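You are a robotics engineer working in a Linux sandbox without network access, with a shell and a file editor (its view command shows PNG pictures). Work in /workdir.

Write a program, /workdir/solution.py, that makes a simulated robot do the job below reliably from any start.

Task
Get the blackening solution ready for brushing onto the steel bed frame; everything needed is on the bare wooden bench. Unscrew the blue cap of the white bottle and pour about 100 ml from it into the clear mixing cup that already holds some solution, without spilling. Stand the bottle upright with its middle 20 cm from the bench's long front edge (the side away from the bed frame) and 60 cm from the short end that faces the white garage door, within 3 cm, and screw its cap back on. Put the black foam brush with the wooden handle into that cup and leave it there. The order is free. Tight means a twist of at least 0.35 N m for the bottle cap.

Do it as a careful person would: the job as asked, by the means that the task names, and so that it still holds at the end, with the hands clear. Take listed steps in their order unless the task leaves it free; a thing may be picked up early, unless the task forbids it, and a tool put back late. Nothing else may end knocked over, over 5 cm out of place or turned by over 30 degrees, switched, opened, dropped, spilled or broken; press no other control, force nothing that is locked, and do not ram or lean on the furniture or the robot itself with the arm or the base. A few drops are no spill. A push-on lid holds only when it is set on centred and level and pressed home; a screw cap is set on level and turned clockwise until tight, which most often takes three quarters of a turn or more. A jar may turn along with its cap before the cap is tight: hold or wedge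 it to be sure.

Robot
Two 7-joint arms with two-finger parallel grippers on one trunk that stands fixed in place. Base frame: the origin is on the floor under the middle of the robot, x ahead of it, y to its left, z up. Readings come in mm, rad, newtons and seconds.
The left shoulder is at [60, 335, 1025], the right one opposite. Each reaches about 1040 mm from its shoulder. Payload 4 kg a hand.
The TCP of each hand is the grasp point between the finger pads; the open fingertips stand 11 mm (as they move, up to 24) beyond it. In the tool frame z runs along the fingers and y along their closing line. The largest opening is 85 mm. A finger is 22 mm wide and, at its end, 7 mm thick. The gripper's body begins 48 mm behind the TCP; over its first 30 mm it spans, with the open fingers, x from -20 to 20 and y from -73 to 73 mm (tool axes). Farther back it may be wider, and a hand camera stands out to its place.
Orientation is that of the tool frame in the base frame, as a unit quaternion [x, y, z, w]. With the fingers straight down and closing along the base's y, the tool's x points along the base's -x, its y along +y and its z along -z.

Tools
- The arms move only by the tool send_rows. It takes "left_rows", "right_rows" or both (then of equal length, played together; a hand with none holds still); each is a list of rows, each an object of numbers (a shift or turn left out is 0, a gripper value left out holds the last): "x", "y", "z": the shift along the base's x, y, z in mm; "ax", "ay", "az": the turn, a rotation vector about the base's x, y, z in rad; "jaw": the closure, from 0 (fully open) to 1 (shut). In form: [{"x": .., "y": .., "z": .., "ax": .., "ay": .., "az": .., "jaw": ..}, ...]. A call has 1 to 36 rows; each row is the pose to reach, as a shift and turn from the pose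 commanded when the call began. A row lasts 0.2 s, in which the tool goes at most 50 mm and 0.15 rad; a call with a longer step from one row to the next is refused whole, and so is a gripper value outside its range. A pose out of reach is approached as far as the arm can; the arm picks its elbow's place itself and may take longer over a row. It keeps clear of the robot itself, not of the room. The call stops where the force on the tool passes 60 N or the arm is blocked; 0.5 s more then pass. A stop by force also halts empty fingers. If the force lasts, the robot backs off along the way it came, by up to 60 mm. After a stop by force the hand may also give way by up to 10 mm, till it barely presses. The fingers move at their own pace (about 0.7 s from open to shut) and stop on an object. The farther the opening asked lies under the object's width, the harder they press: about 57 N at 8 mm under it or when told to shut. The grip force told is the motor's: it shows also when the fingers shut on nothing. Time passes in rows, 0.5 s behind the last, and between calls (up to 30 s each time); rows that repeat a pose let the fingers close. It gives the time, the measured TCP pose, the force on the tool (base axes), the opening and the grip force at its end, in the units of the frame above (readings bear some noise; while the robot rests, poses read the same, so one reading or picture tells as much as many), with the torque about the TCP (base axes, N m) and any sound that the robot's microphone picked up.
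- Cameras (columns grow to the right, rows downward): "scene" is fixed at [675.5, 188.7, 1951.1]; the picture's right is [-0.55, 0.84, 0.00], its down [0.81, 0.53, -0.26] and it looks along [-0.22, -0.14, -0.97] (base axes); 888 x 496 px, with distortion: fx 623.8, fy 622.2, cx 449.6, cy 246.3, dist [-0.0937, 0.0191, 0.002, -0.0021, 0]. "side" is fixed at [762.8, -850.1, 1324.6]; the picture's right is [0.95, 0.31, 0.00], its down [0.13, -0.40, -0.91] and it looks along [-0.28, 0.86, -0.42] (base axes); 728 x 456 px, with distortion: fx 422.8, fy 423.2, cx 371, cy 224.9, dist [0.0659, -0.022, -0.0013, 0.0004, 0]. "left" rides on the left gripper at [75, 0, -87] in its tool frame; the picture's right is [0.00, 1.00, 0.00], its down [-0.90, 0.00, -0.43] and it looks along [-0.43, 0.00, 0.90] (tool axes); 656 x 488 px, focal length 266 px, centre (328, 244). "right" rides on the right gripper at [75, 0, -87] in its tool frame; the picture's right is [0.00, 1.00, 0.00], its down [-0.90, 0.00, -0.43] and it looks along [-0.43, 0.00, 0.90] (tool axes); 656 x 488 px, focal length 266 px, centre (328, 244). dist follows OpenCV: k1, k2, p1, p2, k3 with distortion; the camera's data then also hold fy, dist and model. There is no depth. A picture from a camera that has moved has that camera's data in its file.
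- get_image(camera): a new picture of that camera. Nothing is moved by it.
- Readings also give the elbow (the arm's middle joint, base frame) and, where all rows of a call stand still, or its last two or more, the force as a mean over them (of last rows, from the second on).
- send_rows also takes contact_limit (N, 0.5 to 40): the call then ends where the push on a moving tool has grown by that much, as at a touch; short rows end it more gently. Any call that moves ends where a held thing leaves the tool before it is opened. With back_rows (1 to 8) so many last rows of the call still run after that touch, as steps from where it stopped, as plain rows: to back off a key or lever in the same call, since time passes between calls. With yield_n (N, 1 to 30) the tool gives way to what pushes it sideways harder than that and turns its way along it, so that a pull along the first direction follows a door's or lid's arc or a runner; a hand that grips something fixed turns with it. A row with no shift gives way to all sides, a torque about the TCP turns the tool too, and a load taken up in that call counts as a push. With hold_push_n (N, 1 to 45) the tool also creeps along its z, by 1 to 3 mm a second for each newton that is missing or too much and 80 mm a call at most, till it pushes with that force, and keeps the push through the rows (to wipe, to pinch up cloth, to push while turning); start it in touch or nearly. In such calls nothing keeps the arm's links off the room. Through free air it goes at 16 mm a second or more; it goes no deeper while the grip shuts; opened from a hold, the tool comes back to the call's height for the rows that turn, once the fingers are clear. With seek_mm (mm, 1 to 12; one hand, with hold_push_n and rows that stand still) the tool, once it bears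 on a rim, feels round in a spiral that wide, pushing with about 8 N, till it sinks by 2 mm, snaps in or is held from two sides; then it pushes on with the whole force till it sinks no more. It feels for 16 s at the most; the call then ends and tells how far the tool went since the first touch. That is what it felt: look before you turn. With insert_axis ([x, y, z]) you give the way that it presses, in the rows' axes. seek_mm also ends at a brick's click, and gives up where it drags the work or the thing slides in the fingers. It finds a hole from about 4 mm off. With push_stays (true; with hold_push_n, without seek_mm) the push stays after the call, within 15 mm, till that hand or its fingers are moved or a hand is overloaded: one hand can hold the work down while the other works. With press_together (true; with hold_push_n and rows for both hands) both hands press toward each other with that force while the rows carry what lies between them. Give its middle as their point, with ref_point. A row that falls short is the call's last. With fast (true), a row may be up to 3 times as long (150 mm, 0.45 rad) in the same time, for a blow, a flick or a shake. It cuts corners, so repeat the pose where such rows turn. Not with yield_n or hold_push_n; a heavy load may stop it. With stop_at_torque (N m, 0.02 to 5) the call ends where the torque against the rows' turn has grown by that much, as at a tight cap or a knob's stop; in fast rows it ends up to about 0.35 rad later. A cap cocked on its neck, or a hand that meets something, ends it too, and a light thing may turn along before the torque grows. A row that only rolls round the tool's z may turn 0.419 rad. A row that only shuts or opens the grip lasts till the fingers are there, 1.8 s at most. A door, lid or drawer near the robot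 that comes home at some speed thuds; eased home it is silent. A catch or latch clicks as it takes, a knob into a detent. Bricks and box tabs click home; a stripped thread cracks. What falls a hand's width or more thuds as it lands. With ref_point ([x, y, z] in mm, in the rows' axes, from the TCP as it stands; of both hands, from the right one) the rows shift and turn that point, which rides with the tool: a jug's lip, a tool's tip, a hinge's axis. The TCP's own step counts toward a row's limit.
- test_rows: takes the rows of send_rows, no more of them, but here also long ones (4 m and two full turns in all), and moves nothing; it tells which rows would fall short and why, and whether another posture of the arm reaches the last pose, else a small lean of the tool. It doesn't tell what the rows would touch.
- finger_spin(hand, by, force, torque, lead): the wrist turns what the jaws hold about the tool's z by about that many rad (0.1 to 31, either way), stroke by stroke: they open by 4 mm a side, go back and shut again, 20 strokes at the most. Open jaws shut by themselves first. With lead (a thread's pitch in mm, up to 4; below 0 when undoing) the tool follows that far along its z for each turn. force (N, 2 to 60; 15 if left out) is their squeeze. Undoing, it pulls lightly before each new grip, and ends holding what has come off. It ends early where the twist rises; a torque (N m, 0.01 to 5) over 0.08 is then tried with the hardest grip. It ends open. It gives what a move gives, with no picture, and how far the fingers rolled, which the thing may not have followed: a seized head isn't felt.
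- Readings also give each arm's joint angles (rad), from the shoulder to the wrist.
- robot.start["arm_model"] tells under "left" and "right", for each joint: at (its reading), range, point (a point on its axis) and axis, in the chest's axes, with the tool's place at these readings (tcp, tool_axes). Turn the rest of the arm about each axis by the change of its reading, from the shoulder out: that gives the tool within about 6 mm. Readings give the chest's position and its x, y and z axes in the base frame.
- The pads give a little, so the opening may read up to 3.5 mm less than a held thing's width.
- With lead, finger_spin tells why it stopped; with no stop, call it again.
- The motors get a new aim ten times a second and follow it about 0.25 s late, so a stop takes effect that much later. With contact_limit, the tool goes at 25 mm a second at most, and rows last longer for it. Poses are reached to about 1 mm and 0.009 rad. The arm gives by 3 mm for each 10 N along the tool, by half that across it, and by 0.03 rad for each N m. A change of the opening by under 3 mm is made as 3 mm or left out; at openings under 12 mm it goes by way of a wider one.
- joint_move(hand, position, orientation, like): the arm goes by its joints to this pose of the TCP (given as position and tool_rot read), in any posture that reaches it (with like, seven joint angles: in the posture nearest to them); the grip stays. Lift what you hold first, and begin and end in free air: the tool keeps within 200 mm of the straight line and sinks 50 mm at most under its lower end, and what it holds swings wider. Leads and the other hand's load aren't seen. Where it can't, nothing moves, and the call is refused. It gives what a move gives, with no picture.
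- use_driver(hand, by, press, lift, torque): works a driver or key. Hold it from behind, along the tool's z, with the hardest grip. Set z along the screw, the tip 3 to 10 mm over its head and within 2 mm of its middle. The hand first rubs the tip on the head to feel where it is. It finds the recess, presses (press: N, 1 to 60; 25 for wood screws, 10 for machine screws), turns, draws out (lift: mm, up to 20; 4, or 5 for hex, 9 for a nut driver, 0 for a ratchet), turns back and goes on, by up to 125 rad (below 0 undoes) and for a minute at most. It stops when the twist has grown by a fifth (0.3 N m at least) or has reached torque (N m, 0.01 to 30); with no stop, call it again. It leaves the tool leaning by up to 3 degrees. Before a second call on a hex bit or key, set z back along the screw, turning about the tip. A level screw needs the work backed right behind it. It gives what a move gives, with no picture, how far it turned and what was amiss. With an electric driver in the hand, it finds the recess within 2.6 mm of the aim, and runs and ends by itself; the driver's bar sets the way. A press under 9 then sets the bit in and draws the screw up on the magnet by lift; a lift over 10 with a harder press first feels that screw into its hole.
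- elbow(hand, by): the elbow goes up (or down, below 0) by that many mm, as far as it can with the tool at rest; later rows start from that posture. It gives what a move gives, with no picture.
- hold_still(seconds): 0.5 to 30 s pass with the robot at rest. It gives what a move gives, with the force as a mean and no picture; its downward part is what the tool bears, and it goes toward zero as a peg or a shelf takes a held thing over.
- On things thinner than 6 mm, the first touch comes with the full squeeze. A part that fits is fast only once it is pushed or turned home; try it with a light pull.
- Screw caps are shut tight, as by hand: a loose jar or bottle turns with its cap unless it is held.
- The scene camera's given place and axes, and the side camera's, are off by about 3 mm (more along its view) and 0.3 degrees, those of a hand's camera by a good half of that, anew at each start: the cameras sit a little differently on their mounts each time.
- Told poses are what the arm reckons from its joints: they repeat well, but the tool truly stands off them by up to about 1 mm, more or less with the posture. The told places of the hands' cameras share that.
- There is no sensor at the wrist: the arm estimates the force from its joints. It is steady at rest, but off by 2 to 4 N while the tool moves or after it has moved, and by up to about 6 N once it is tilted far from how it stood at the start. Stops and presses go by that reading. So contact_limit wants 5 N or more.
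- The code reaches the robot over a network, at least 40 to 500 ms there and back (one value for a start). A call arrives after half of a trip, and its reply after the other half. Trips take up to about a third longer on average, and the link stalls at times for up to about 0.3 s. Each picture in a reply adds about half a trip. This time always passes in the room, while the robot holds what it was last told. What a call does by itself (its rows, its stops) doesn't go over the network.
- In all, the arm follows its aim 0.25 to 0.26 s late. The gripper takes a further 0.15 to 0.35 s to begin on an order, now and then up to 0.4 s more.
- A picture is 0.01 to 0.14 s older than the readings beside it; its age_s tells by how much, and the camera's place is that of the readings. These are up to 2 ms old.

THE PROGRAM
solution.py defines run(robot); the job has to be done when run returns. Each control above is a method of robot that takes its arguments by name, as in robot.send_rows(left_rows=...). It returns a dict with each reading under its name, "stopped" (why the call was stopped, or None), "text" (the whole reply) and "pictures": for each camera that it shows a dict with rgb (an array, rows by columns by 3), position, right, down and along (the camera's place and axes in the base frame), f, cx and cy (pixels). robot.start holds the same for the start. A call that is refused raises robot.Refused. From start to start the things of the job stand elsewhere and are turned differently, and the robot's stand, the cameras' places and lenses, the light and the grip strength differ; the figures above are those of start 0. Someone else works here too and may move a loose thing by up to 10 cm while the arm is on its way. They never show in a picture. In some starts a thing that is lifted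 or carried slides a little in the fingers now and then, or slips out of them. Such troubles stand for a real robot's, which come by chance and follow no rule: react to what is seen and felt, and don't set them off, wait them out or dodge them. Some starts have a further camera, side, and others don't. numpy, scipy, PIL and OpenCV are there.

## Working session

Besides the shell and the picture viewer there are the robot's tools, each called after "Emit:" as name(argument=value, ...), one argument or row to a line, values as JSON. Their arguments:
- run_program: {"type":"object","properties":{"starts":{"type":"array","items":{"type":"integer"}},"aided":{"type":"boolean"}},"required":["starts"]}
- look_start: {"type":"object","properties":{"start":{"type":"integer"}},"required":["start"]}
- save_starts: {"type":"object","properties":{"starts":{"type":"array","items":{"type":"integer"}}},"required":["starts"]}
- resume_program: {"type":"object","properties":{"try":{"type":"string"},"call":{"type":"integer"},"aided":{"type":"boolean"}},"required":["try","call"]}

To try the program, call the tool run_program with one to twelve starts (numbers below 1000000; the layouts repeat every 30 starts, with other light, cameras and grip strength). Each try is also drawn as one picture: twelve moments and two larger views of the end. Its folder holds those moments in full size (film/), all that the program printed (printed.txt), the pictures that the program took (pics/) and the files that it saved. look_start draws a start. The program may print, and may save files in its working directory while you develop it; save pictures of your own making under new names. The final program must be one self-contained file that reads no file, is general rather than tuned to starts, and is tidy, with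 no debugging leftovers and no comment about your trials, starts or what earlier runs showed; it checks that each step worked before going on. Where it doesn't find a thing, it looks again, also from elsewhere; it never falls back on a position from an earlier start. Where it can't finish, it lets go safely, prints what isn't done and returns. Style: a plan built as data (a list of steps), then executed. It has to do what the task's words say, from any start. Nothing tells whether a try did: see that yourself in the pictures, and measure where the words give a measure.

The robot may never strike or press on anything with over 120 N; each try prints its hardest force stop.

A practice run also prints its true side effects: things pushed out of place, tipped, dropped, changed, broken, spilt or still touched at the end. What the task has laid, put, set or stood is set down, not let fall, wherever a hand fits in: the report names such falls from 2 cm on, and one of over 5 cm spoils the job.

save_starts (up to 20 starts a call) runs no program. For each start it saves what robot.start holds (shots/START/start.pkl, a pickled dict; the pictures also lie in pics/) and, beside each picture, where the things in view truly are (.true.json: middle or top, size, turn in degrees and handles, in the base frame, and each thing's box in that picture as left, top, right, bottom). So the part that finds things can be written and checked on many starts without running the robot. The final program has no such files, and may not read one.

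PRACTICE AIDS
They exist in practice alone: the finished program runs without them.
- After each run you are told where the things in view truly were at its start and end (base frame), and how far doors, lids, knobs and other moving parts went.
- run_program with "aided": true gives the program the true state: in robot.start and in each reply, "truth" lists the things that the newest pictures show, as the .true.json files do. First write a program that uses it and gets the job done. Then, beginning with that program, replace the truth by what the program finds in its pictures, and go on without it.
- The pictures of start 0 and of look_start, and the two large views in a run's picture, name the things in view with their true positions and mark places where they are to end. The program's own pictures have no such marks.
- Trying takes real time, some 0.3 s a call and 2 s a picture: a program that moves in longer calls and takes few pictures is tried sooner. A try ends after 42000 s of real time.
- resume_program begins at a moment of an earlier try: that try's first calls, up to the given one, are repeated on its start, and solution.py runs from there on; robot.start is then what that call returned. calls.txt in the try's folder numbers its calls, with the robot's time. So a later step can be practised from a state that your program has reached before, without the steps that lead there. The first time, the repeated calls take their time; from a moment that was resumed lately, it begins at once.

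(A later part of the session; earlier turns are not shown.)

```bash
cd /workdir && cat src/d_find.py
```

```text
def most_agreeing(values, width):
    """Which of the values lie in the fullest window of that width."""
    order = np.sort(values)
    first = order[np.argmax(np.searchsorted(order, order + width) - np.arange(len(order)))]
    return (values >= first) & (values <= first + width)


def find_bench(views):
    """The bench by its front edge and its left end, or None where the views don't show both."""
    step = 3.0
    cells = np.stack(np.meshgrid(np.arange(250, 1100, step), np.arange(-1000, 1100, step), indexing="ij"), -1)
    fronts, ends = [np.zeros((0, 2))], [np.zeros((0, 2))]
    for view in views:
        pixels = view.project(on_bench(cells))
        seen = view.inside(pixels)
        parts, count = ndimage.label(ndimage.binary_opening(view.at(view.wood, pixels) > 0.5, iterations=3))
        if count == 0:
            continue
        top = parts == 1 + np.argmax(np.bincount(parts.ravel())[1:])
        j = np.flatnonzero(top.any(0))
        i = top.argmax(0)[j]
        fronts.append(cells[i, j][(i > 4) & seen[i - 4, j]] - (step / 2, 0))
        i = np.flatnonzero(top.any(1))
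        j = top.shape[1] - 1 - top[:, ::-1].argmax(1)[i]
        ends.append(cells[i, j][seen[i, np.minimum(j + 6, top.shape[1] - 1)]] + (0, step / 2))
    fronts, ends = np.vstack(fronts), np.vstack(ends)
    if len(fronts) < 150 or len(ends) < 30:
        return None
    yaw = max(rad(np.arange(-25, 25, 0.25)), key=lambda a: most_agreeing(fronts @ heading(a)[:2], 12).sum())
    fronts = fronts[most_agreeing(fronts @ heading(yaw)[:2], 16)]
    yaw = -np.arctan(np.polyfit(fronts[:, 1], fronts[:, 0], 1)[0])
    back, left = heading(yaw)[:2], heading(yaw + np.pi / 2)[:2]
    front = np.mean(fronts @ back)
    ends = ends[(ends @ back < front + 300) & (ends @ left > np.percentile(fronts @ left, 99) - 30)] @ left
    if len(ends) < 25 or most_agreeing(ends, 16).sum() < 25:
        return None
    return Bench(front * back + ends[most_agreeing(ends, 16)].mean() * left, yaw)


def find_clutter(views, room):
    """How high other things than those of the job may stand on each bench cell; the first view is from above."""
    cells = room.cells()
    bare = np.any([view.sample(view.wood, on_bench(cells)) >= 0.5 for view in views], 0)
    hull = cv2.convexHull(np.argwhere(ndimage.binary_opening(bare, iterations=2))[:, ::-1].astype(np.int32))
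    covered = ndimage.binary_erosion(cv2.fillConvexPoly(np.zeros(bare.shape, np.uint8), hull, 1))
    covered &= np.all(room.bench.measure(cells) > 15, -1)
    eye = views[0].origin
    for x, y, radius, top in room.posts(()):
        for height in np.linspace(0, top, 6):
            behind = eye[:2] + ((x, y) - eye[:2]) * (eye[2] - BENCH_TOP) / (eye[2] - BENCH_TOP - height)
            covered &= norm(cells - behind) > 1.15 * radius + 12
    return carve(views, room, 240.0 * covered)


def carve(views, room, heights):
    """The heights, cut down to where one of the views sees bare wood through them."""
    cells, carved, covered = room.cells(), np.zeros(heights.shape), heights > 0
    for level in np.arange(0, heights.max(), 20.0):
        for view in views:
            covered[covered] = view.sample(view.wood, on_bench(cells[covered], level)) < 0.5
        covered = ndimage.binary_opening(covered & (heights > level), np.ones((2, 2)))
        carved[covered] = level + 20
    return carved


CAP = np.array([(0, CAP_RADIUS), (CAP_HEIGHT, CAP_RADIUS)])
HANDLE = np.array([(0, HANDLE_RADIUS), (BRUSH_LENGTH, HANDLE_RADIUS)])


def cap_score(view, foot, axis=UP):
    """How well the blue cap fits, with the middle of its lower edge at each foot."""
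    cap = Round(view, foot, axis)
    from_above = ramp(np.abs(cap.camera_height - CAP_HEIGHT / 2) / cap.camera_radius, 0.3, 0.8)[..., 0]
    angle = rad(np.arange(-150, 181, 30.0))
    blue = (from_above * view.share(view.blue, cap.points(CAP_HEIGHT, 11, angle))
            + (1 - from_above) * view.share(view.blue, cap.points(8, CAP_RADIUS, angle / 3.5)))
    edges = (2 * view.edge(cap.hoop(CAP_HEIGHT, CAP_RADIUS, 100, 260, 12)) * from_above
             + 2 * view.edge(cap.flanks(CAP, np.arange(2.0, 15, 3))) * (1 - from_above)
             + view.edge(cap.hoop(0, CAP_RADIUS, -75, 75, 12)))
    return (0.25 + 0.75 * blue) * edges / 3


def body_score(view, foot, axis=UP, lowest=10):
    """How well the bottle's white body fits, with the middle of its bottom at each foot."""
    body = Round(view, foot, axis)
    height, angle = grid((128, 136, 143), rad(np.arange(-60, 61, 30.0)))
    from_above = ramp((body.camera_height - 120) / body.camera_radius, 1.5, 3)[..., 0]
    angle = angle * (1 + from_above[..., None])
    white = view.share(view.white, body.points(height, np.interp(height, *BOTTLE.T), angle))
    edges = (view.edge(body.hoop(120, BOTTLE_RADIUS, 70, 290, 16)) * from_above
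             + view.edge(body.flanks(BOTTLE, np.linspace(lowest, 153, 18))) * (1 - from_above))
    return (0.2 + 0.8 * white ** 2) * edges


def held_score(view, foot, axis):
    """How well the bottle's shoulder and top fit, with or without the cap, for the camera of the hand that holds it."""
    body = Round(view, foot, axis)
    mouth = body.hoop(NECK_TOP, NECK_RADIUS - 0.6)
    neck = (0.5 * view.ridge(mouth, 0.6) + 0.35 * view.edge(mouth)
            + 0.4 * view.edge(body.flanks(BOTTLE, np.linspace(154, 166, 5))))
    top = np.maximum(neck, cap_score(view, foot + (CAP_TOP - CAP_HEIGHT) * axis, axis))
    return 0.55 * view.edge(body.flanks(BOTTLE, np.linspace(96, 153, 26))) + 0.45 * top


def wears_cap(view, foot, axis):
    """Whether the top of the bottle's neck is much darker than its shoulder."""
    body, angles = Round(view, foot, axis), rad(np.arange(-30, 31, 10.0))
    neck, shoulder = (view.sample(view.light, body.points(height, np.interp(height, *BOTTLE.T), angles)).mean()
                      for height in (NECK_TOP - 4, 140))
    return neck < 0.55 * shoulder


def mouth_score(view, xy):
    """How well the standing bottle's open mouth fits each place, seen from above."""
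    neck = Round(view, on_bench(xy))
    dark = view.share(view.dark, neck.points(NECK_TOP, 0.6 * NECK_RADIUS, rad(np.arange(0, 360, 30.0))))
    return (0.25 + 0.75 * dark) * view.edge(neck.hoop(NECK_TOP, NECK_RADIUS - 1.2))


def top_score(view, xy):
    """How well the cap on the standing bottle fits each place."""
    return cap_score(view, on_bench(xy, CAP_TOP - CAP_HEIGHT))


def loose_cap_score(view, xy):
    return cap_score(view, on_bench(xy))


def bottle_score(view, xy):
    return np.sqrt(body_score(view, on_bench(xy)) * top_score(view, xy))


def open_bottle_score(view, xy):
    from_above = view.origin[2] > BENCH_TOP + NECK_TOP + 80
    body = body_score(view, on_bench(xy))
    return np.sqrt(body * mouth_score(view, xy)) if from_above else body


def cup_score(view, xy):
    cup = Round(view, on_bench(xy))
    height, angle = grid((40, 70, 100), rad(np.arange(-40, 41, 20.0)))
    inside = cup.points(height, 0.8 * np.interp(height, *CUP.T), angle)
    cool = view.share(view.cool, inside)
    from_side = ramp(cup.camera_radius / cup.camera_height, 0.5, 1.2)[..., 0]
    rim = view.ridge(cup.hoop(RIM_HEIGHT, RIM_RADIUS, count=36), 3.0)
    wall = view.edge(cup.flanks(CUP, np.arange(10.0, 115, 8))) + 0.5 * view.edge(cup.hoop(0, CUP[0, 1], -60, 60, 10))
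    return (0.25 + 0.75 * cool) * (rim * (1 - 0.6 * from_side) + 0.5 * wall * from_side)


def rim_score(view, xy):
    """How well the cup fits each place, for a camera that looks into it from nearby."""
    cup = Round(view, on_bench(xy))
    height, angle = grid((60, 80, 100), rad(np.arange(140, 221, 20.0)))
    wall = 1 - view.share(view.wood, cup.points(height, np.interp(height, *CUP.T), angle))
    rim = cup.hoop(RIM_HEIGHT, RIM_RADIUS, count=36)
    return wall * (0.7 * view.band(rim, 2.0) + 0.35 * view.ridge(rim, 3.0)
                   + 0.2 * view.edge(cup.flanks(CUP, np.arange(10.0, 60, 5))))


def foam_score(view, xy):
    """How much a dark patch of the foam's size stands alone on the wood at each place."""
    ring = heading(rad(np.arange(0, 360, 30.0)))
    centre = on_bench(xy, FOAM_HEIGHT / 2)[..., None, :]
    return view.share(view.dark, centre + np.vstack([3 * ring[::3], 19 * ring])) * view.share(view.wood, centre + 56 * ring)


class Lying:
    """Lying brushes, each as (x, y, direction of the foam), x and y being its middle."""
    TIP, ROOT, HALF = BRUSH_LENGTH / 2, BRUSH_LENGTH / 2 - FOAM_LENGTH, FOAM_WIDTH / 2

    def __init__(self, poses):
        self.middle = poses[..., None, :2]
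        self.along, self.aside = heading(poses[..., 2:]), heading(poses[..., 2:] + np.pi / 2)

    def points(self, along, aside=(0,), height=FOAM_HEIGHT / 2):
        along, aside = grid(along, aside)
        return on_bench(self.middle, height) + along[:, None] * self.along + aside[:, None] * self.aside

    def lengthwise(self, *place):
        return self.points(*place), self.along, True

    def crosswise(self, *place):
        return self.points(*place), self.aside, True


def brush_score(view, poses):
    """How well the whole brush fits each pose."""
    brush = Lying(poses)
    tip, root, half = brush.TIP, brush.ROOT, brush.HALF
    foam = np.linspace(root + 6, tip - 6, 5)
    dark = view.share(view.dark, brush.points(foam, np.linspace(5 - half, half - 5, 5), 12))
    sides = view.edge(brush.lengthwise(foam, (-half, half), 10))
    ends = view.edge(brush.crosswise((root, tip), (5 - half, 13 - half, half - 13, half - 5)))
    axis = brush.lengthwise(np.linspace(6 - tip, root - 8, 12))
    handle = view.ridge(axis, 1.3 * HANDLE_RADIUS) * view.share(view.wood, axis[0])
    return dark ** 2 * (0.25 * sides + 0.15 * ends + 0.8 * handle)


def handle_score(view, poses):
    """How well the handle with its free end fits each pose, for a camera close by."""
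    brush = Lying(poses)
    last, rest, beyond = (view.band(brush.lengthwise(np.linspace(*stretch, 8) - brush.TIP), HANDLE_RADIUS)
                          for stretch in ((2, 16), (22, 85), (-18, -4)))
    return np.sqrt(rest * np.maximum(last - 0.7 * beyond, 0))


def near_brush_score(view, poses):
    """How well the handle and the foam's root fit each pose, for a camera close by."""
    brush = Lying(poses)
    root, aside = brush.ROOT, (-20, -12, 12, 20)
    dark = view.share(view.dark, brush.points((root + 3, root + 9), aside, 12))
    bare = 1 - view.share(view.dark, brush.points((root - 14, root - 20), aside))
    sides = view.edge(brush.lengthwise((root + 4, root + 10), (-brush.HALF, brush.HALF), 12))
    end = view.edge(brush.crosswise((root,), aside, 1))
    return dark * bare * (0.15 * sides + 0.3 * end + handle_score(view, poses))


def dipped_score(view, cup):
    """How well the picture shows the brush's handle leaning out of the cup, whichever way."""
    yaw, lean = grid(rad(np.arange(0, 360, 3.0)), rad(np.arange(10, 46, 7.0)))
    along = (np.sin(lean)[:, None] * heading(yaw) + np.cos(lean)[:, None] * UP)[:, None]
    points = on_bench(cup, RIM_HEIGHT) + (RIM_RADIUS - 8) * heading(yaw)[:, None] + np.arange(-40, 1, 5.0)[:, None] * along
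    return np.max(view.ridge((points, along, True), 1.3 * HANDLE_RADIUS) * view.share(view.wood, points))


def places(room, near, radius, step):
    """A grid of bench points round a place, or over the front part of the bench where there is none."""
    if near is None:
        return room.bench.point(*grid(np.arange(0, 420, step), np.arange(0, 1400, step)))
    offsets = np.arange(-radius, radius + step, step)
    return np.stack(grid(offsets, offsets), -1) + near[:2]


def find_round(score, view, room, near=None, radius=0):
    """The best place for a round thing, and its score."""
    middle = room.bench.point(150, 600) if near is None else near
    step = np.clip(2.2 * view.grain(on_bench(middle, 100)), 1.0, 4.0)
    xy, _ = best_of(lambda p: score(view, p), places(room, near, radius, step))
    return polish(lambda p: score(view, p), xy, (2 * step, 2 * step))


def find_brush(view, room, near=None, radius=0):
    """The best pose for the brush, and its score."""
    spots = places(room, near, radius + BRUSH_LENGTH / 2, 5.0)
    values = foam_score(view, spots)
    step = np.clip(2.0 * view.grain(on_bench(spots[np.argmax(values)])), 1.5, 3.0)
    dx, dy, yaw = grid(np.arange(-9, 9.1, step), np.arange(-9, 9.1, step), rad(np.arange(0, 360, 3.0)))
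    offsets = np.c_[np.c_[dx, dy] - (BRUSH_LENGTH - FOAM_LENGTH) / 2 * heading(yaw)[:, :2], yaw]
    found = [] if near is None else [polish(lambda p: brush_score(view, p), near, (14, 14, 0.15), 5)]
    for _ in range(4):
        spot = spots[np.argmax(values)]
        pose, _ = best_of(lambda p: brush_score(view, p), np.append(spot, 0) + offsets)
        found.append(polish(lambda p: brush_score(view, p), pose, (4, 4, 0.06)))
        values[norm(spots - spot) < 35] = 0
        if values.max() < 0.2:
            break
    return max(found, key=lambda f: f[1])


def find_near(score, pose, *offsets):
    """The best pose on a grid of offsets from a pose, polished, and its score."""
    pose, _ = best_of(score, pose + np.stack(grid(*offsets), -1))
    return polish(score, pose, [1.2 * (axis[1] - axis[0]) for axis in offsets], 3)


def find_within(score, low, high, steps):
    """The best pose between two bounds, by ever closer samples round the best ones so far, and its score."""
    random = np.random.default_rng(0)
    poses = random.uniform(low, high, (8000, len(low)))
    values = score(poses)
    for k in range(6):
        best = np.argsort(values)[-(200 >> k):]
        near = random.choice(poses[best], 2000) + random.normal(0, np.multiply(steps, 0.7 ** k), (2000, len(low)))
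        poses, values = np.vstack([poses[best], near]), np.append(values[best], score(near))
    return poses[np.argmax(values)], values.max()


def find_level(view, cup):
    """The height at which the liquid meets the cup's far wall, seen over the rim, and how clear (0 to 1) that is."""
    heights, angles = np.arange(8, 95, 0.25), rad(np.arange(100, 261, 2.5))
    wall = Round(view, on_bench(cup))
    points = wall.points(heights[:, None], np.interp(heights, *CUP.T)[:, None] - 1, angles)
    pixels, normal = view.across(points, wall.spoke(angles + np.pi / 2))
    share = (BENCH_TOP + RIM_HEIGHT - points[..., 2:]) / (view.origin[2] - points[..., 2:])
    seen = view.inside(pixels) & (norm((points + share * (view.origin - points))[..., :2] - cup) < RIM_RADIUS - 7)
    strength = view.contrast(pixels, normal)
    profile = view.mean(strength / (strength + 0.15), seen, 0.2)
    k = np.argmax(profile)
    near = slice(max(k - 16, 0), k + 17)
    weights = np.maximum(profile[near] - 0.7 * profile[k], 1e-9)
    return np.sum(heights[near] * weights) / weights.sum(), profile[k] - np.median(profile)


def cup_volume(level):
    """The millilitres in the cup at that level."""
    heights = np.linspace(0, level, 50)
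    return np.pi * np.mean(np.interp(heights, *CUP.T) ** 2) * level / 1000


def retained(tilt):
    """The millilitres that the bottle can hold at that tilt."""
    heights = np.arange(1.5, NECK_TOP, 1.0)
    radii = np.interp(heights, *BOTTLE.T) - 1
    chord = np.clip(((NECK_TOP - heights) / np.tan(tilt) - (NECK_RADIUS - 1)) / radii, -1, 1)
    return np.sum(radii ** 2 * (np.pi - np.arccos(chord) + chord * np.sqrt(1 - chord ** 2))) / 1000


def tilt_for(millilitres):
    """The tilt at which the bottle holds just so much."""
    tilts = rad(np.arange(112, 39, -1.0))
    return np.interp(millilitres, [retained(tilt) for tilt in tilts], tilts)
```

```bash
cd /workdir && cat src/e_hand.py
```

```text
# ---------------------------------------------------------------- moving

FULL_OPENING = 85.0
NO_BALLS = np.zeros((0, 4))


def strain(margin, least, ample):
    """The cost of a margin: 0 where it is ample, 1 at the least that will do, endless below that."""
    return np.where(margin < least, np.inf, (np.maximum(ample - margin, 0) / (ample - least)) ** 2)


def listed(values):
    return [float(v) for v in values]


class Link:
    """The robot with its newest readings."""

    def __init__(self, robot):
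        self.robot, self.readings = robot, robot.start

    def call(self, control, **arguments):
        try:
            reply = getattr(self.robot, control)(**arguments)
        except self.robot.Refused as refusal:
            raise Refusal(f"{control} was refused: {refusal}")
        if "left_position" in reply:
            self.readings = reply
        return reply

    def picture(self, camera):
        return self.call("get_image", camera=camera)["pictures"][camera]


class Hand:
    """One hand with its arm. Its load is what it holds, as balls in the tool frame."""

    def __init__(self, link, name):
        self.link, self.name, self.arm = link, name, Arm(link.robot.start, name)
        self.room, self.other, self.load = None, None, NO_BALLS

    def read(self, key):
        return np.array(self.link.readings[f"{self.name}_{key}"], float)

    @property
    def p(self):
        return self.read("position")

    @property
    def R(self):
        return Rotation.from_quat(self.read("tool_rot")).as_matrix()

    @property
    def width(self):
        return float(self.read("grip_width"))

    @property
    def body(self):
        return np.vstack([hand_balls(self.width), self.load])

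    @property
    def balls(self):
        return self.arm.balls(self.p, self.R, self.read("elbow"), self.body)

    def view(self, *in_front):
        picture = self.link.picture(self.name)
        return View(picture, [self.p + block @ self.R.T for block in hand_blocks(self.width)] + list(in_front))

    def gap(self, p, R, elbow, body, skip, others):
        balls = self.arm.balls(p, R, elbow, body)
        return np.minimum(self.room.clearance(balls, skip), gap_between(balls, others))

    def cost(self, p, R, body, skip=(), others=NO_BALLS, least=6.0, ample=45.0):
        """The cost of each path, a row of poses: how near it comes to the arm's limits and to what is in the way."""
        R = np.broadcast_to(R, p.shape + (3,))
        q, elbow, ease = self.arm.solve(p, R)
        cost = strain(ease.min(-1), 8, 60)
        cost[np.abs(np.diff(q, axis=-2)).max((-1, -2), initial=0) > 1.3] = np.inf
        for batch in np.array_split(np.flatnonzero(np.isfinite(cost)), 1 + ease.size // 5000):
            cost[batch] += strain(self.gap(p[batch], R[batch], elbow[batch], body, skip, others).min(-1), least, ample)
        return cost

    def send(self, rows, **options):
        return self.link.call("send_rows", **{f"{self.name}_rows": rows}, **options)

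    def rows(self, p, R):
        moves = np.c_[p - self.p, turn_vector(R @ self.R.T)]
        return [dict(zip(("x", "y", "z", "ax", "ay", "az"), listed(move))) for move in moves]

    def follow(self, p, R, step=35.0, swing=0.12, **options):
        """Goes through the poses, at most step and swing a row. Tells whether it was stopped on the way."""
        p = np.vstack([self.p, p])
        R = np.concatenate([[self.R], np.broadcast_to(R, (len(p) - 1, 3, 3))])
        shifts, turns = np.diff(p, axis=0), turn_vector(R[1:] @ np.swapaxes(R[:-1], 1, 2))
        marks = np.append(0, np.cumsum(np.maximum(norm(shifts) / step, norm(turns) / swing) + 1e-6))
        count = int(np.ceil(marks[-1]))
        index = np.interp(np.append(np.arange(count) + 0.5, count) / count * marks[-1], marks, np.arange(len(p)))
        k = np.minimum(index.astype(int), len(shifts) - 1)
        p, R = p[k] + (index - k)[:, None] * shifts[k], turn(turns[k], index - k) @ R[k]
        for part in np.array_split(np.arange(len(p)), 1 + len(p) // 22):
            stopped = self.send(self.rows(p[part], R[part]), **options)["stopped"]
            if stopped:
                note(self.name, "stopped:", stopped, self.p, self.read("force"))  #dbg
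                return stopped
        return None

    def go(self, p, R=None, **pace):
        """Goes through the poses and makes sure that it has arrived."""
        p = np.reshape(p, (-1, 3))
        R = np.broadcast_to(self.R if R is None else R, p.shape + (3,))
        stopped = self.follow(p, R, **pace)
        if stopped or norm(self.p - p[-1]) > 8 or norm(turn_vector(R[-1] @ self.R.T)) > 0.06:
            note(self.name, "short", self.p, p[-1], self.read("joint angles"), self.link.readings["text"][-300:])  #dbg
            raise Trouble(f"the {self.name} hand did not get there ({stopped or 'out of reach'})")

    def touch(self, p, force=7.0, step=2.0):
        """Creeps straight toward p. Tells whether it has met something."""
        return bool(self.follow([p], self.R, step=step, contact_limit=force))

    def grip(self, opening):
        """Asks for that opening and waits for the fingers."""
        self.send([{"jaw": float(np.clip(1 - opening / FULL_OPENING, 0, 1))}] * 3)

    def roll(self, angle):
        """Turns about the tool's z."""
        count = int(np.ceil(abs(angle) / 0.35))
        turns = np.outer(np.arange(1, count + 1) / count * angle, self.R[:, 2])
        if self.send([dict(zip(("ax", "ay", "az"), listed(v))) for v in turns])["stopped"]:
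            raise Trouble(f"the {self.name} hand could not roll")

    def plan_travel(self, p, R):
        """The cheapest way to the pose: straight up, by the joints through some postures, straight down.

        A load is kept low and over the bench's bare front part.
        """
        q, body = self.read("joint angles"), self.body
        others = np.vstack([self.other.balls, self.arm.stand])
        heights = np.array([0.0, 50, 110, 180, 260])

        def column(p, R):
            path = p + heights[:, None, None] * np.linspace(0, 1, 6)[:, None] * UP
            R = np.broadcast_to(R, path.shape + (3,))
            angles, elbow, ease = self.arm.solve(path, R)
            gap = self.gap(path, R, elbow, body, (), others)
            fine = (ease.min(1) >= min(ease[0, 0], 8) - 1) & (gap.min(1) >= min(gap[0, 0], 15) - 4)
            fine &= np.abs(np.diff(angles, axis=1)).max((1, 2)) < 0.6
            return angles[:, -1], np.flatnonzero(fine)

        def best_way(i, j, postures):
            legs = np.diff(postures, axis=1)
            paths = postures[:, :-1, None] + np.linspace(0, 1, 24)[:, None] * legs[:, :, None]
            tcp, axes, elbow = self.arm.forward(paths)
            gap = self.gap(tcp, axes, elbow, body, (), others).min((1, 2))
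            cost = (2 * strain(gap, 15, 65) + (heights[i] + heights[j]) / 800 + np.abs(legs).max(-1).sum(-1) / 12
                    + norm(np.diff(tcp, axis=2)).sum((1, 2)) / 2500)
            if len(self.load):
                astray = ramp(np.abs(self.room.bench.measure(tcp)[..., 0] - 170), 80, 200)
                cost += 1.5 * astray.mean((1, 2)) + (tcp[..., 2].max((1, 2)) - max(p[2], self.p[2])) / 250
            k = np.argmin(cost)
            return cost[k], heights[i[k]], heights[j[k]], postures[k, 1:]

        tops, rises = column(self.p, self.R)
        overs, lifts = column(p, R)
        tops += q - tops[0]
        i, j = grid(rises, lifts)
        best = best_way(i, j, np.stack([tops[i], overs[j]], 1))
        random = np.random.default_rng(0)
        for spread in (0.6, 1.0, 1.4):
            if best[0] < 1.2:
                break
            i, j = random.choice(rises, 250), random.choice(lifts, 250)
            via = tops[i] + random.uniform(0.1, 0.9, (250, 7)) * (overs[j] - tops[i])
            via += spread * random.normal(0, (0.3, 0.3, 0.2, 0.3, 0.4, 0.4, 0.4), (250, 7))
            via = np.clip(via, 0.2 - self.arm.limit, self.arm.limit - 0.2)
            via[:, 3] = np.maximum(via[:, 3], 0.4)
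            best = min(best, best_way(i, j, np.stack([tops[i], via, overs[j]], 1)), key=lambda way: way[0])
        return best

    def travel(self, p, R):
        """Goes to the pose through free air, into the posture with the elbow up."""
        cost, rise, lift, postures = self.plan_travel(p, R)
        note(self.name, "travel", p, "cost %.2f" % cost, rise, lift, len(postures), postures[-1])  #dbg
        if not np.isfinite(cost):
            raise Trouble(f"there is no free way for the {self.name} hand")
        if rise:
            self.go(self.p + rise * UP)
        stops = [self.read("joint angles")]
        for posture in postures:
            legs = 1 + int(np.max(np.abs(posture - stops[-1]) / (1.3, 1.3, 1.3, 1.3, 1.6, 1.6, 3.2)))
            stops += list(np.linspace(stops[-1], posture, legs + 1)[1:])
        poses = [self.arm.forward(stop)[:2] for stop in stops[1:-1]] + [(p + lift * UP, R)]
        for posture, pose in zip(stops[1:], poses):
            self.swing(posture, *pose)
        if lift or norm(self.p - p) > 3:
            self.go(p, R)

    def swing(self, posture, p, R):
        """Goes by the joints to the posture or, where the robot won't, by rows along the same way."""
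        try:
            stopped = self.link.call("joint_move", hand=self.name, position=listed(p), like=listed(posture),
                                     orientation=listed(Rotation.from_matrix(R).as_quat()))["stopped"]
        except Refusal:
            note("joint_move refused", self.read("joint angles"), posture)  #dbg
            stopped = self.follow(*self.arm.forward(np.linspace(self.read("joint angles"), posture, 12)[1:])[:2])
        if np.abs(self.read("joint angles") - posture).max() > 0.15: note("posture off", self.read("joint angles"), posture)  #dbg
        if stopped or norm(self.p - p) > 25:
            note("swing stopped", stopped, self.p, p)  #dbg
            raise Trouble(f"the {self.name} arm was stopped on its way ({stopped or 'out of reach'})")

    def upright(self, p, wrist=None):
        """The tool's axes for pointing straight down at p, with the last joint at that angle or about as it is."""
        if wrist is None:
            wrist = np.clip(self.read("joint angles")[6], -2.4, 2.4)
        R = tool_axes(rad(np.arange(0, 360, 2.0)), np.pi / 2)
        return R[np.argmin(np.abs(self.arm.solve(np.tile(p, (len(R), 1)), R)[0][:, 6] - wrist))]

    def park(self):
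        """Goes out of the way of the other arm and of the scene camera."""
        rest = self.arm.shoulder + (305, np.sign(self.arm.shoulder[1]) * 215, 130)
        if norm(self.p - rest) > 60:
            self.travel(rest, self.upright(rest))
```

```bash
cd /workdir && cat src/f_plan.py
```

```text
# ---------------------------------------------------------------- planning

GRIP_PITCH, GRIP_HEIGHT, GRIP_SHORT, STAND_OFF = rad(13), 83.0, 5.0, 115.0
CAP_GRIP, CAP_LOOK, CAP_OPENING, WRIST_END = 7.0, 91.0, 52.0, 2.6
LOW_CARRY, HIGH_CARRY = 26.0, RIM_HEIGHT + 26
LIP_BEYOND, LIP_CLEARANCE, DRY_TILT, MOST_TILT = 2.0, 11.0, rad(56), rad(108)
BRUSH_OPENING, BRUSH_STAND_OFF, CUP_FLOOR = 64.0, 100.0, 4.0

BOTTLE_BALLS = np.vstack([np.c_[26 * heading(rad(np.arange(0, 360, 45.0))) + 11 * UP, np.full(8, 12.0)],
                          [(0, 0, 38, 38), (0, 0, 76, 38), (0, 0, 112, 38), (0, 0, 145, 22), (0, 0, 160, 19)]])
CAP_BALLS = np.array([(0.0, 0.0, 14.0, 20.0)])
TURNING_HAND = np.array([(0, 0, 10, 35), (0, 0, -50, 70), (0, 0, -125, 110), (0, 0, -240, 55)], float)
BRUSH_BALLS = np.array([(x, 0, 0, 8) for x in (-80, -60, -40, -20, 0, 20)]
                       + [(x, y, 0, 10) for x in (31, 47, 63, 79) for y in (-17, 0, 17)], float)


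class Grip:
    """Where a held thing's frame lies in the tool frame. Several grips may be stacked."""

    def __init__(self, tool_p, tool_R):
        """From the tool's pose in the thing's frame."""
        self.tool_p, self.tool_R = tool_p, tool_R

    def __getitem__(self, index):
        return Grip(self.tool_p[index], self.tool_R[index])

    def tool(self, p, R):
        """The tool's pose with the thing at p, R."""
        return p + apply(R, self.tool_p), R @ self.tool_R

    def thing(self, p, R):
        """The thing's pose with the tool at p, R."""
        R = R @ np.swapaxes(self.tool_R, -1, -2)
        return p - apply(R, self.tool_p), R

    def load(self, balls):
        return place_balls(balls, *self.thing(np.zeros(3), np.eye(3)))


SIDE_GRIP = Grip(np.array([-GRIP_SHORT, 0, GRIP_HEIGHT]), tool_axes(0.0, GRIP_PITCH))


def slid(slide):
    """The foot and axes of a bottle whose mouth has gone forward, aside and up, and that leans forward, by so much."""
    axes = turn((0, 1, 0), slide[..., 3])
    return slide[..., :3] + NECK_TOP * (UP - axes[..., 2]), axes


def cheapest(cost, what):
    best = np.argmin(cost)
    if not np.isfinite(cost[best]):
        raise Trouble(f"there is no way to {what}")
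    return best


def side_approach(xy, yaw, back):
    """The tool's pose that far back from holding the standing bottle."""
    return SIDE_GRIP.tool(on_bench(xy) - np.asarray(back)[..., None] * heading(yaw), turn(UP, yaw))


def side_costs(hand, xy):
    """Directions from which to take or leave the bottle standing at xy, and their costs."""
    yaws = rad(np.arange(-120, 121, 5.0))
    p, R = side_approach(xy, yaws[:, None], np.linspace(0, STAND_OFF, 4))
    p = np.concatenate([p, p[:, -1:] + 60 * UP], 1)
    return yaws, hand.cost(p, R, hand_balls(FULL_OPENING), ("bottle", "bench", "brush"))


def plan_carry(hand, grip, start, end, others):
    """A level way for the held bottle between two places (x, y, height, yaw): its cost and the tool's poses."""
    lifts = [lift for lift in (LOW_CARRY, 50.0, HIGH_CARRY, HIGH_CARRY + 60) if lift >= max(start[2], end[2]) - 12]
    lifts, skip = lifts or [start[2]], ("bottle", "bench")
    t = np.linspace(0, 1, 13)[:, None]
    bends = np.arange(-140, 141, 70.0)
    dx, dy, lift, dyaw = grid(bends, bends, lifts, rad([-35, 0, 35]))
    way = start + t * (end - start) + 4 * t * (1 - t) * np.c_[dx, dy, 0 * dx, dyaw][:, None]
    way[..., 2] = lift[:, None]
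    way = np.concatenate([np.tile(start, (len(way), 1, 1)), way, np.tile(end, (len(way), 1, 1))], 1)
    at, axes = on_bench(way, way[..., 2]), turn(UP, way[..., 3])
    p, R = grip.tool(at, axes)
    load = place_balls(BOTTLE_BALLS, at, axes)
    load_gap = np.minimum(hand.room.clearance(load, skip), gap_between(load, others))[:, 1:-1].min(1)
    cost = (hand.cost(p, R, hand_balls(hand.width), skip, others) + strain(load_gap, 6, 26)
            + np.hypot(dx, dy) / 400 + np.abs(dyaw) / 4 + (lift - min(lifts)) / 250)
    best = np.argmin(cost)
    return cost[best], (p[best, 1:-1], R[best, 1:-1])


def best_carry(hand, grip, start, ends, costs, what):
    """Among the cheapest ends, the best one together with the way there."""
    best = (np.inf,)
    for k in np.argsort(costs)[:10]:
        if costs[k] < best[0]:
            cost, way = plan_carry(hand, grip, start, ends[k], hand.other.balls)
            best = min(best, (costs[k] + 0.5 * cost, ends[k], way), key=lambda choice: choice[0])
    if not np.isfinite(best[0]):
        raise Trouble(f"there is no way to {what}")
    return best[1:]


def standing_gap(room, xy):
    """How far the bottle would stand from other things at each place."""
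    return room.clearance(place_balls(BOTTLE_BALLS, on_bench(xy), np.eye(3)), ("bottle", "bench"))


def over_cap(hand, xy, top):
    """The tool's poses for holding, and for looking at, a cap whose top is that high at each place."""
    p = on_bench(xy[..., None, :], top + np.array([CAP_GRIP, CAP_LOOK + 20]))
    toward = p[..., :1, :] - hand.arm.shoulder
    return p, tool_axes(np.arctan2(toward[..., 1], toward[..., 0]), np.pi / 2)


def work_costs(left, right, places):
    """The cost of working the cap with the bottle at each place (x, y, height, yaw)."""
    room, taking = left.room, NO_BALLS
    if room.cap is not None:
        taking = place_balls(TURNING_HAND, *over_cap(right, room.cap, CAP_HEIGHT)).reshape(-1, 4)
    p, R = side_approach(places[:, None], places[:, None, 3], np.array([0, 40.0]))
    bottles = place_balls(BOTTLE_BALLS, on_bench(places), np.eye(3))
    return (right.cost(*over_cap(right, places, CAP_TOP), TURNING_HAND, ("bottle",))
            + left.cost(p, R, hand_balls(FULL_OPENING), ("bottle", "bench", "brush"), taking)
            + strain(np.minimum(standing_gap(room, places), gap_between(bottles, taking)), 10, 45)
            + strain(room.bench.measure(places)[:, 0], BOTTLE_RADIUS + 12, BOTTLE_RADIUS + 45)
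            + 2 * np.maximum(places[:, 3] - rad(10), 0))


def plan_work_spot(left, right, grip, start):
    """Where to stand the bottle so that both hands can work on it, and the way there."""
    from_front, from_end, yaw = grid(np.arange(55, 230, 20.0), np.arange(350, 950, 30.0), rad(np.arange(-80, 26, 15.0)))
    places = np.c_[left.room.bench.point(from_front, from_end), 0 * yaw, yaw]
    costs = work_costs(left, right, places) + norm(places[:, :2] - start[:2]) / 1200 + np.abs(yaw - start[3]) / 10
    return best_carry(left, grip, start, places, costs, "stand the bottle within reach of both hands")


def plan_cap_spot(hand):
    """A bare place on the bench for the cap, well away from the other hand."""
    from_front, from_end = grid(np.arange(45, 260, 15.0), np.arange(400, 1200, 20.0))
    xy = hand.room.bench.point(from_front, from_end)
    p, R = over_cap(hand, xy, CAP_HEIGHT)
    apart = gap_between(place_balls(TURNING_HAND, p, R).reshape(len(xy), -1, 4), hand.other.balls)
    costs = (hand.cost(p, R, TURNING_HAND, ("bench", "cap"), least=-15) + strain(apart, 15, 150)
             + strain(from_front, 30, 120) + norm(xy - hand.arm.shoulder[:2]) / 1000)
    return xy[cheapest(costs, "lay the cap down")]


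def pour_poses(grip, cup, yaw, side, tilt):
    """The tool's pose with the bottle tilted to one side of its heading, clear of the rim.

    Upright, the bottle is beside the cup; as it tilts, its lip comes over the cup's middle.
    """
    tilt = np.asarray(tilt, float)
    back = NECK_TOP - np.linspace(0, NECK_TOP, 85)
    bulge = np.interp(NECK_TOP - back, *BOTTLE.T) - NECK_RADIUS
    sine, cosine = np.sin(tilt)[..., None], np.cos(tilt)[..., None]
    over_cup = bulge * cosine - back * sine > -LIP_BEYOND - RIM_RADIUS - LIP_CLEARANCE
    height = RIM_HEIGHT + LIP_CLEARANCE + 15 * ramp(tilt, rad(40), 0)
    height = height + np.max((back * cosine + bulge * sine) * over_cup, -1)
    side = np.asarray(side, float)[..., None]
    R = turn(side * heading(yaw), tilt) @ turn(UP, yaw)
    beyond = LIP_BEYOND - 60 * ramp(tilt, rad(45), 0)[..., None]
    lip = on_bench(cup, height) + beyond * side * heading(yaw - np.pi / 2)
    p, R = grip.tool(lip - apply(R, NECK_TOP * UP - side * (0, NECK_RADIUS, 0)), R)
    balls = place_balls(hand_balls(2 * BOTTLE_RADIUS), p, R)
    room = (balls[..., 3] + LIP_CLEARANCE) ** 2 - np.maximum(norm(balls[..., :2] - cup) - RIM_RADIUS, 0) ** 2
    lift = (BENCH_TOP + RIM_HEIGHT + np.sqrt(np.abs(room)) - balls[..., 2]) * (room > 0)
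    return p + lift.max(-1, initial=0)[..., None] * UP, R


CAMERA_AT = np.array([75.0, 0.0, -87.0])
CAMERA_AXES = np.array([[0, 1, 0], [-0.903, 0, -0.429], [-0.429, 0, 0.903]])


def watch_costs(hand, cup):
    """Poses from which the hand's camera looks down into the cup, past its own fingers, and their costs."""
    toward = cup - hand.arm.shoulder[:2]
    look, distance, steep, down, aside, roll = grid(
        np.arctan2(toward[1], toward[0]) + rad(np.arange(-100, 101, 20.0)), (280, 330, 390), rad([55, 60, 66]),
        rad([0, 8, 16, 24]), rad([-32, -16, 0, 16, 32]), rad(np.arange(-135, 181, 45.0)))
    sight = tool_axes(look, steep, roll)
    eye = on_bench(cup, 35) + 40 * heading(look) - distance[:, None] * sight[..., 2]
    R = sight @ turn((0, 1, 0), down) @ turn((1, 0, 0), aside)
    p = eye - apply(R, CAMERA_AT)
    seen = (rings([(0, 42), (RIM_HEIGHT, RIM_RADIUS + 8)], on_bench(cup)) - eye[:, None]) @ R @ CAMERA_AXES.T
    u, v = np.moveaxis(seen[..., :2] / np.maximum(seen[..., 2:], 1e-3), -1, 0)
    fine = (np.abs(u).max(1) < 1.0) & (v.min(1) > -0.85) & ((v - 0.3 * np.abs(u)).max(1) < 0.03)
    fine &= norm((p + 14 * R[..., 2])[:, :2] - cup) > RIM_RADIUS + 25
    p, R, eye = p[fine], R[fine], eye[fine]
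    cost = hand.cost(p[:, None] + np.array([0, 50.0])[:, None] * UP, R[:, None], hand.body, ("bottle",), least=15)
    cost += ((distance - 280) / 300 + 2 * np.abs(steep - rad(61)) + np.abs(aside) / 5 + np.abs(roll) / 20)[fine]
    order = np.argsort(cost)[:min(900, np.isfinite(cost).sum())]
    return p[order], R[order], eye[order], cost[order]


def in_sight(eyes, cup, balls):
    """For each eye, the share of the liquid's far edge that the balls leave free."""
    away = np.arctan2(cup[1] - eyes[:, 1], cup[0] - eyes[:, 0])
    edge = on_bench(cup, 45) + 41 * heading(away[:, None] + rad(np.arange(-50, 51, 12.5)))
    ray = eyes[:, None] - edge
    ray /= norm(ray)[..., None]
    offsets = balls[:, :3] - edge[..., None, :]
    passing = norm(offsets) ** 2 - np.einsum("erbi,eri->erb", offsets, ray) ** 2
    return np.all(passing > balls[:, 3] ** 2, -1).mean(-1)


def plan_pour(left, right, grip, start, spurned):
    """The heading and side for pouring, the way there, and the pose from which the right hand watches.

    Spurned are places from which watching has failed.
    """
    room, cup = left.room, left.room.cup
    yaws, sides = grid(rad(np.arange(-100, 101, 10.0)), (-1, 1))
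    tilts = rad([0, 22, 45, 68, 88, np.degrees(MOST_TILT)])
    p, R = pour_poses(grip, cup, yaws[:, None], sides[:, None], tilts)
    loads = place_balls(grip.load(BOTTLE_BALLS), p, R)
    costs = (left.cost(p, R, hand_balls(left.width), ("bottle", "cup"))
             + strain(room.clearance(loads, ("bottle", "cup")).min(1), 12, 40)
             + np.abs(yaws - rad(-25)) / 6)
    watch_p, watch_R, eye, watch_cost = watch_costs(right, cup)
    for place in spurned:
        watch_cost += 2 * ramp(norm(eye - place), 130, 30)
    watcher = right.arm.balls(watch_p, watch_R, right.arm.solve(watch_p, watch_R)[1], right.body)
    best = (np.inf,)
    for k in np.argsort(costs)[:24]:
        if not len(watch_cost) or costs[k] + watch_cost.min() >= best[0]:
            break
        pourer = left.arm.balls(p[k], R[k], left.arm.solve(p[k], R[k])[1], left.body)
        watching = (watch_cost + strain(gap_between(watcher, pourer.reshape(-1, 4)), 20, 70)
                    + strain(in_sight(eye, cup, pourer[3:5].reshape(-1, 4)), 0.3, 0.9))
        w = np.argmin(watching)
        if costs[k] + watching[w] < best[0]:
            foot = grip.thing(p[k, 0], R[k, 0])[0]
            cost, way = plan_carry(left, grip, start, np.r_[foot - BENCH_TOP * UP, yaws[k]], right.balls)
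            choice = (costs[k] + watching[w] + 0.5 * cost, yaws[k], sides[k], way, (watch_p[w], watch_R[w]))
            if choice[0] < best[0]: info = (costs[k], watch_cost[w], watching[w], in_sight(eye[w:w + 1], cup, pourer[3:5].reshape(-1, 4))[0], *(eye[w] - on_bench(cup)), *watch_R[w][:, 2])  #dbg
            best = min(best, choice, key=lambda c: c[0])
    if not np.isfinite(best[0]):
        raise Trouble("there is no way to pour into the cup and watch it")
    note("pour plan cost %.2f yaw %d side %d" % (best[0], np.degrees(best[1]), best[2]), np.array(info))  #dbg
    return best[1:]


def brush_grips():
    """Ways to take the lying brush by its handle, with the fingertips just off the bench, and what each costs."""
    along, pitch, roll = grid((-72, -58, -35, -5), rad([50, 63, 77, 90, 103, 117, 130]), (0, np.pi))
    reach = finger_reach(2 * HANDLE_RADIUS)
    height = reach * np.sin(pitch) + 11 * np.abs(np.cos(pitch)) + 1.5
    p = np.c_[along - (reach - 16) * np.cos(pitch), 0 * along, height - FOAM_HEIGHT / 2]
    R = tool_axes(0 * pitch, pitch, roll)
    balls = place_balls(hand_balls(BRUSH_OPENING, fingers=False), p, R)
    lowest = (balls[..., 2] - balls[..., 3]).min(1) + FOAM_HEIGHT / 2
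    return Grip(p, R), 1.5 * np.cos(pitch) ** 2 + (along + 72) / 150 + strain(lowest, 8, 25)


BRUSH_GRIPS, BRUSH_GRIP_COSTS = brush_grips()


def lying(poses):
    """The frames of the brush lying at (x, y, direction of the foam)."""
    return on_bench(poses, FOAM_HEIGHT / 2), turn(UP, poses[..., 2])


def pick_costs(hand, grips, poses):
    """The cost of taking up or laying down the brush; grips and poses broadcast."""
    p, R = grips.tool(*lying(poses))
    path = np.stack([p - BRUSH_STAND_OFF * R[..., 2], p - 45 * R[..., 2], p, p + 50 * UP], -2)
    R = np.broadcast_to(R, p.shape + (3,)).reshape(-1, 1, 3, 3)
    cost = hand.cost(path.reshape(-1, 4, 3), R, hand_balls(BRUSH_OPENING), ("brush", "bench"), hand.other.balls, 0, 25)
    return cost.reshape(p.shape[:-1])


def dip_poses(grips, cup, yaw, lean, height):
    """The tool's pose with the brush foam down in the cup's middle, its tip that high over the cup's floor."""
    R = turn(UP, yaw) @ turn((0, 1, 0), np.pi / 2 + lean)
    foam = on_bench(cup, CUP_FLOOR + FOAM_LENGTH / 2 + height)
    return grips.tool(foam - (BRUSH_LENGTH - FOAM_LENGTH) / 2 * R[..., 0], R)


def backing_away(p, R):
    """The way of the open hand from the brush in the cup: back, then up."""
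    return (p - 45 * R[..., 2] * (1, 1, 0))[..., None, :] + np.array([25, 100.0])[:, None] * UP


def plan_dip(hand, grips):
    """For each grip the cost, yaw and lean of the best way to put the brush into the cup and to back away."""
    yaw, lean = grid(rad(np.arange(0, 360, 12.0)), rad([0, -9, 9, -18, 18]))
    p, R = dip_poses(grips[:, None, None], hand.room.cup, yaw[:, None], lean[:, None], np.linspace(HIGH_CARRY, 0, 3))
    p = np.concatenate([p, backing_away(p[..., -1, :], R[..., 0, :, :])], -2)
    cost = hand.cost(p.reshape(-1, 5, 3), R.reshape(-1, 1, 3, 3), hand_balls(BRUSH_OPENING), ("brush",),
                     hand.other.balls, 4, 20).reshape(p.shape[:2])
    back = hand.arm.shoulder[:2] - hand.room.cup
    cost += 3 * lean ** 2 + 0.2 * np.abs(wrap(yaw - np.arctan2(back[1], back[0])))
    best = np.argmin(cost, 1)
    return cost.min(1), yaw[best], lean[best]


def plan_pick(hands, brush):
    """The hand and grip for the brush and, where no grip serves the cup as well, a better place to lay it first."""
    dips = [plan_dip(hand, BRUSH_GRIPS)[0] + BRUSH_GRIP_COSTS for hand in hands]
    picks = [pick_costs(hand, BRUSH_GRIPS, brush) for hand in hands]
    direct = np.add(picks, dips)
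    h, g = np.unravel_index(np.argmin(direct), direct.shape)
    best = (direct[h, g], hands[h], BRUSH_GRIPS[g], None)
    note("brush direct %.2f" % best[0], hands[h].name, BRUSH_GRIPS.tool_p[g], BRUSH_GRIPS.tool_R[g][:, 2], BRUSH_GRIPS.tool_R[g][:, 0])  #dbg
    if best[0] > 1.6:
        room = hands[0].room
        from_front, from_end, spin = grid((80, 130, 180), np.arange(300, 1100, 70.0), rad(np.arange(-150, 151, 30.0)))
        poses = np.c_[room.bench.point(from_front, from_end), brush[2] + spin]
        balls = place_balls(BRUSH_BALLS, *lying(poses))
        later = np.min([pick_costs(hand, BRUSH_GRIPS[k], poses) + dip[k]
                        for hand, dip in zip(hands, dips) for k in np.argsort(dip)[:3]], 0)
        later += (strain(room.clearance(balls, ("brush", "bench")), 10, 40) + np.abs(spin) / 8
                  + strain(room.bench.measure(balls)[..., 0].min(1), 15, 40))
        for hand, pick in zip(hands, picks):
            first = pick + BRUSH_GRIP_COSTS
            for g in np.argsort(first)[:4]:
                costs = first[g] + pick_costs(hand, BRUSH_GRIPS[g], poses) + later + 1.0
                best = min(best, (costs.min(), hand, BRUSH_GRIPS[g], poses[np.argmin(costs)]), key=lambda c: c[0])
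        note("brush relay %.2f" % best[0], best[1].name, best[3])  #dbg
    if not np.isfinite(best[0]):
        raise Trouble("there is no way to take the brush")
    return best[1:]
```

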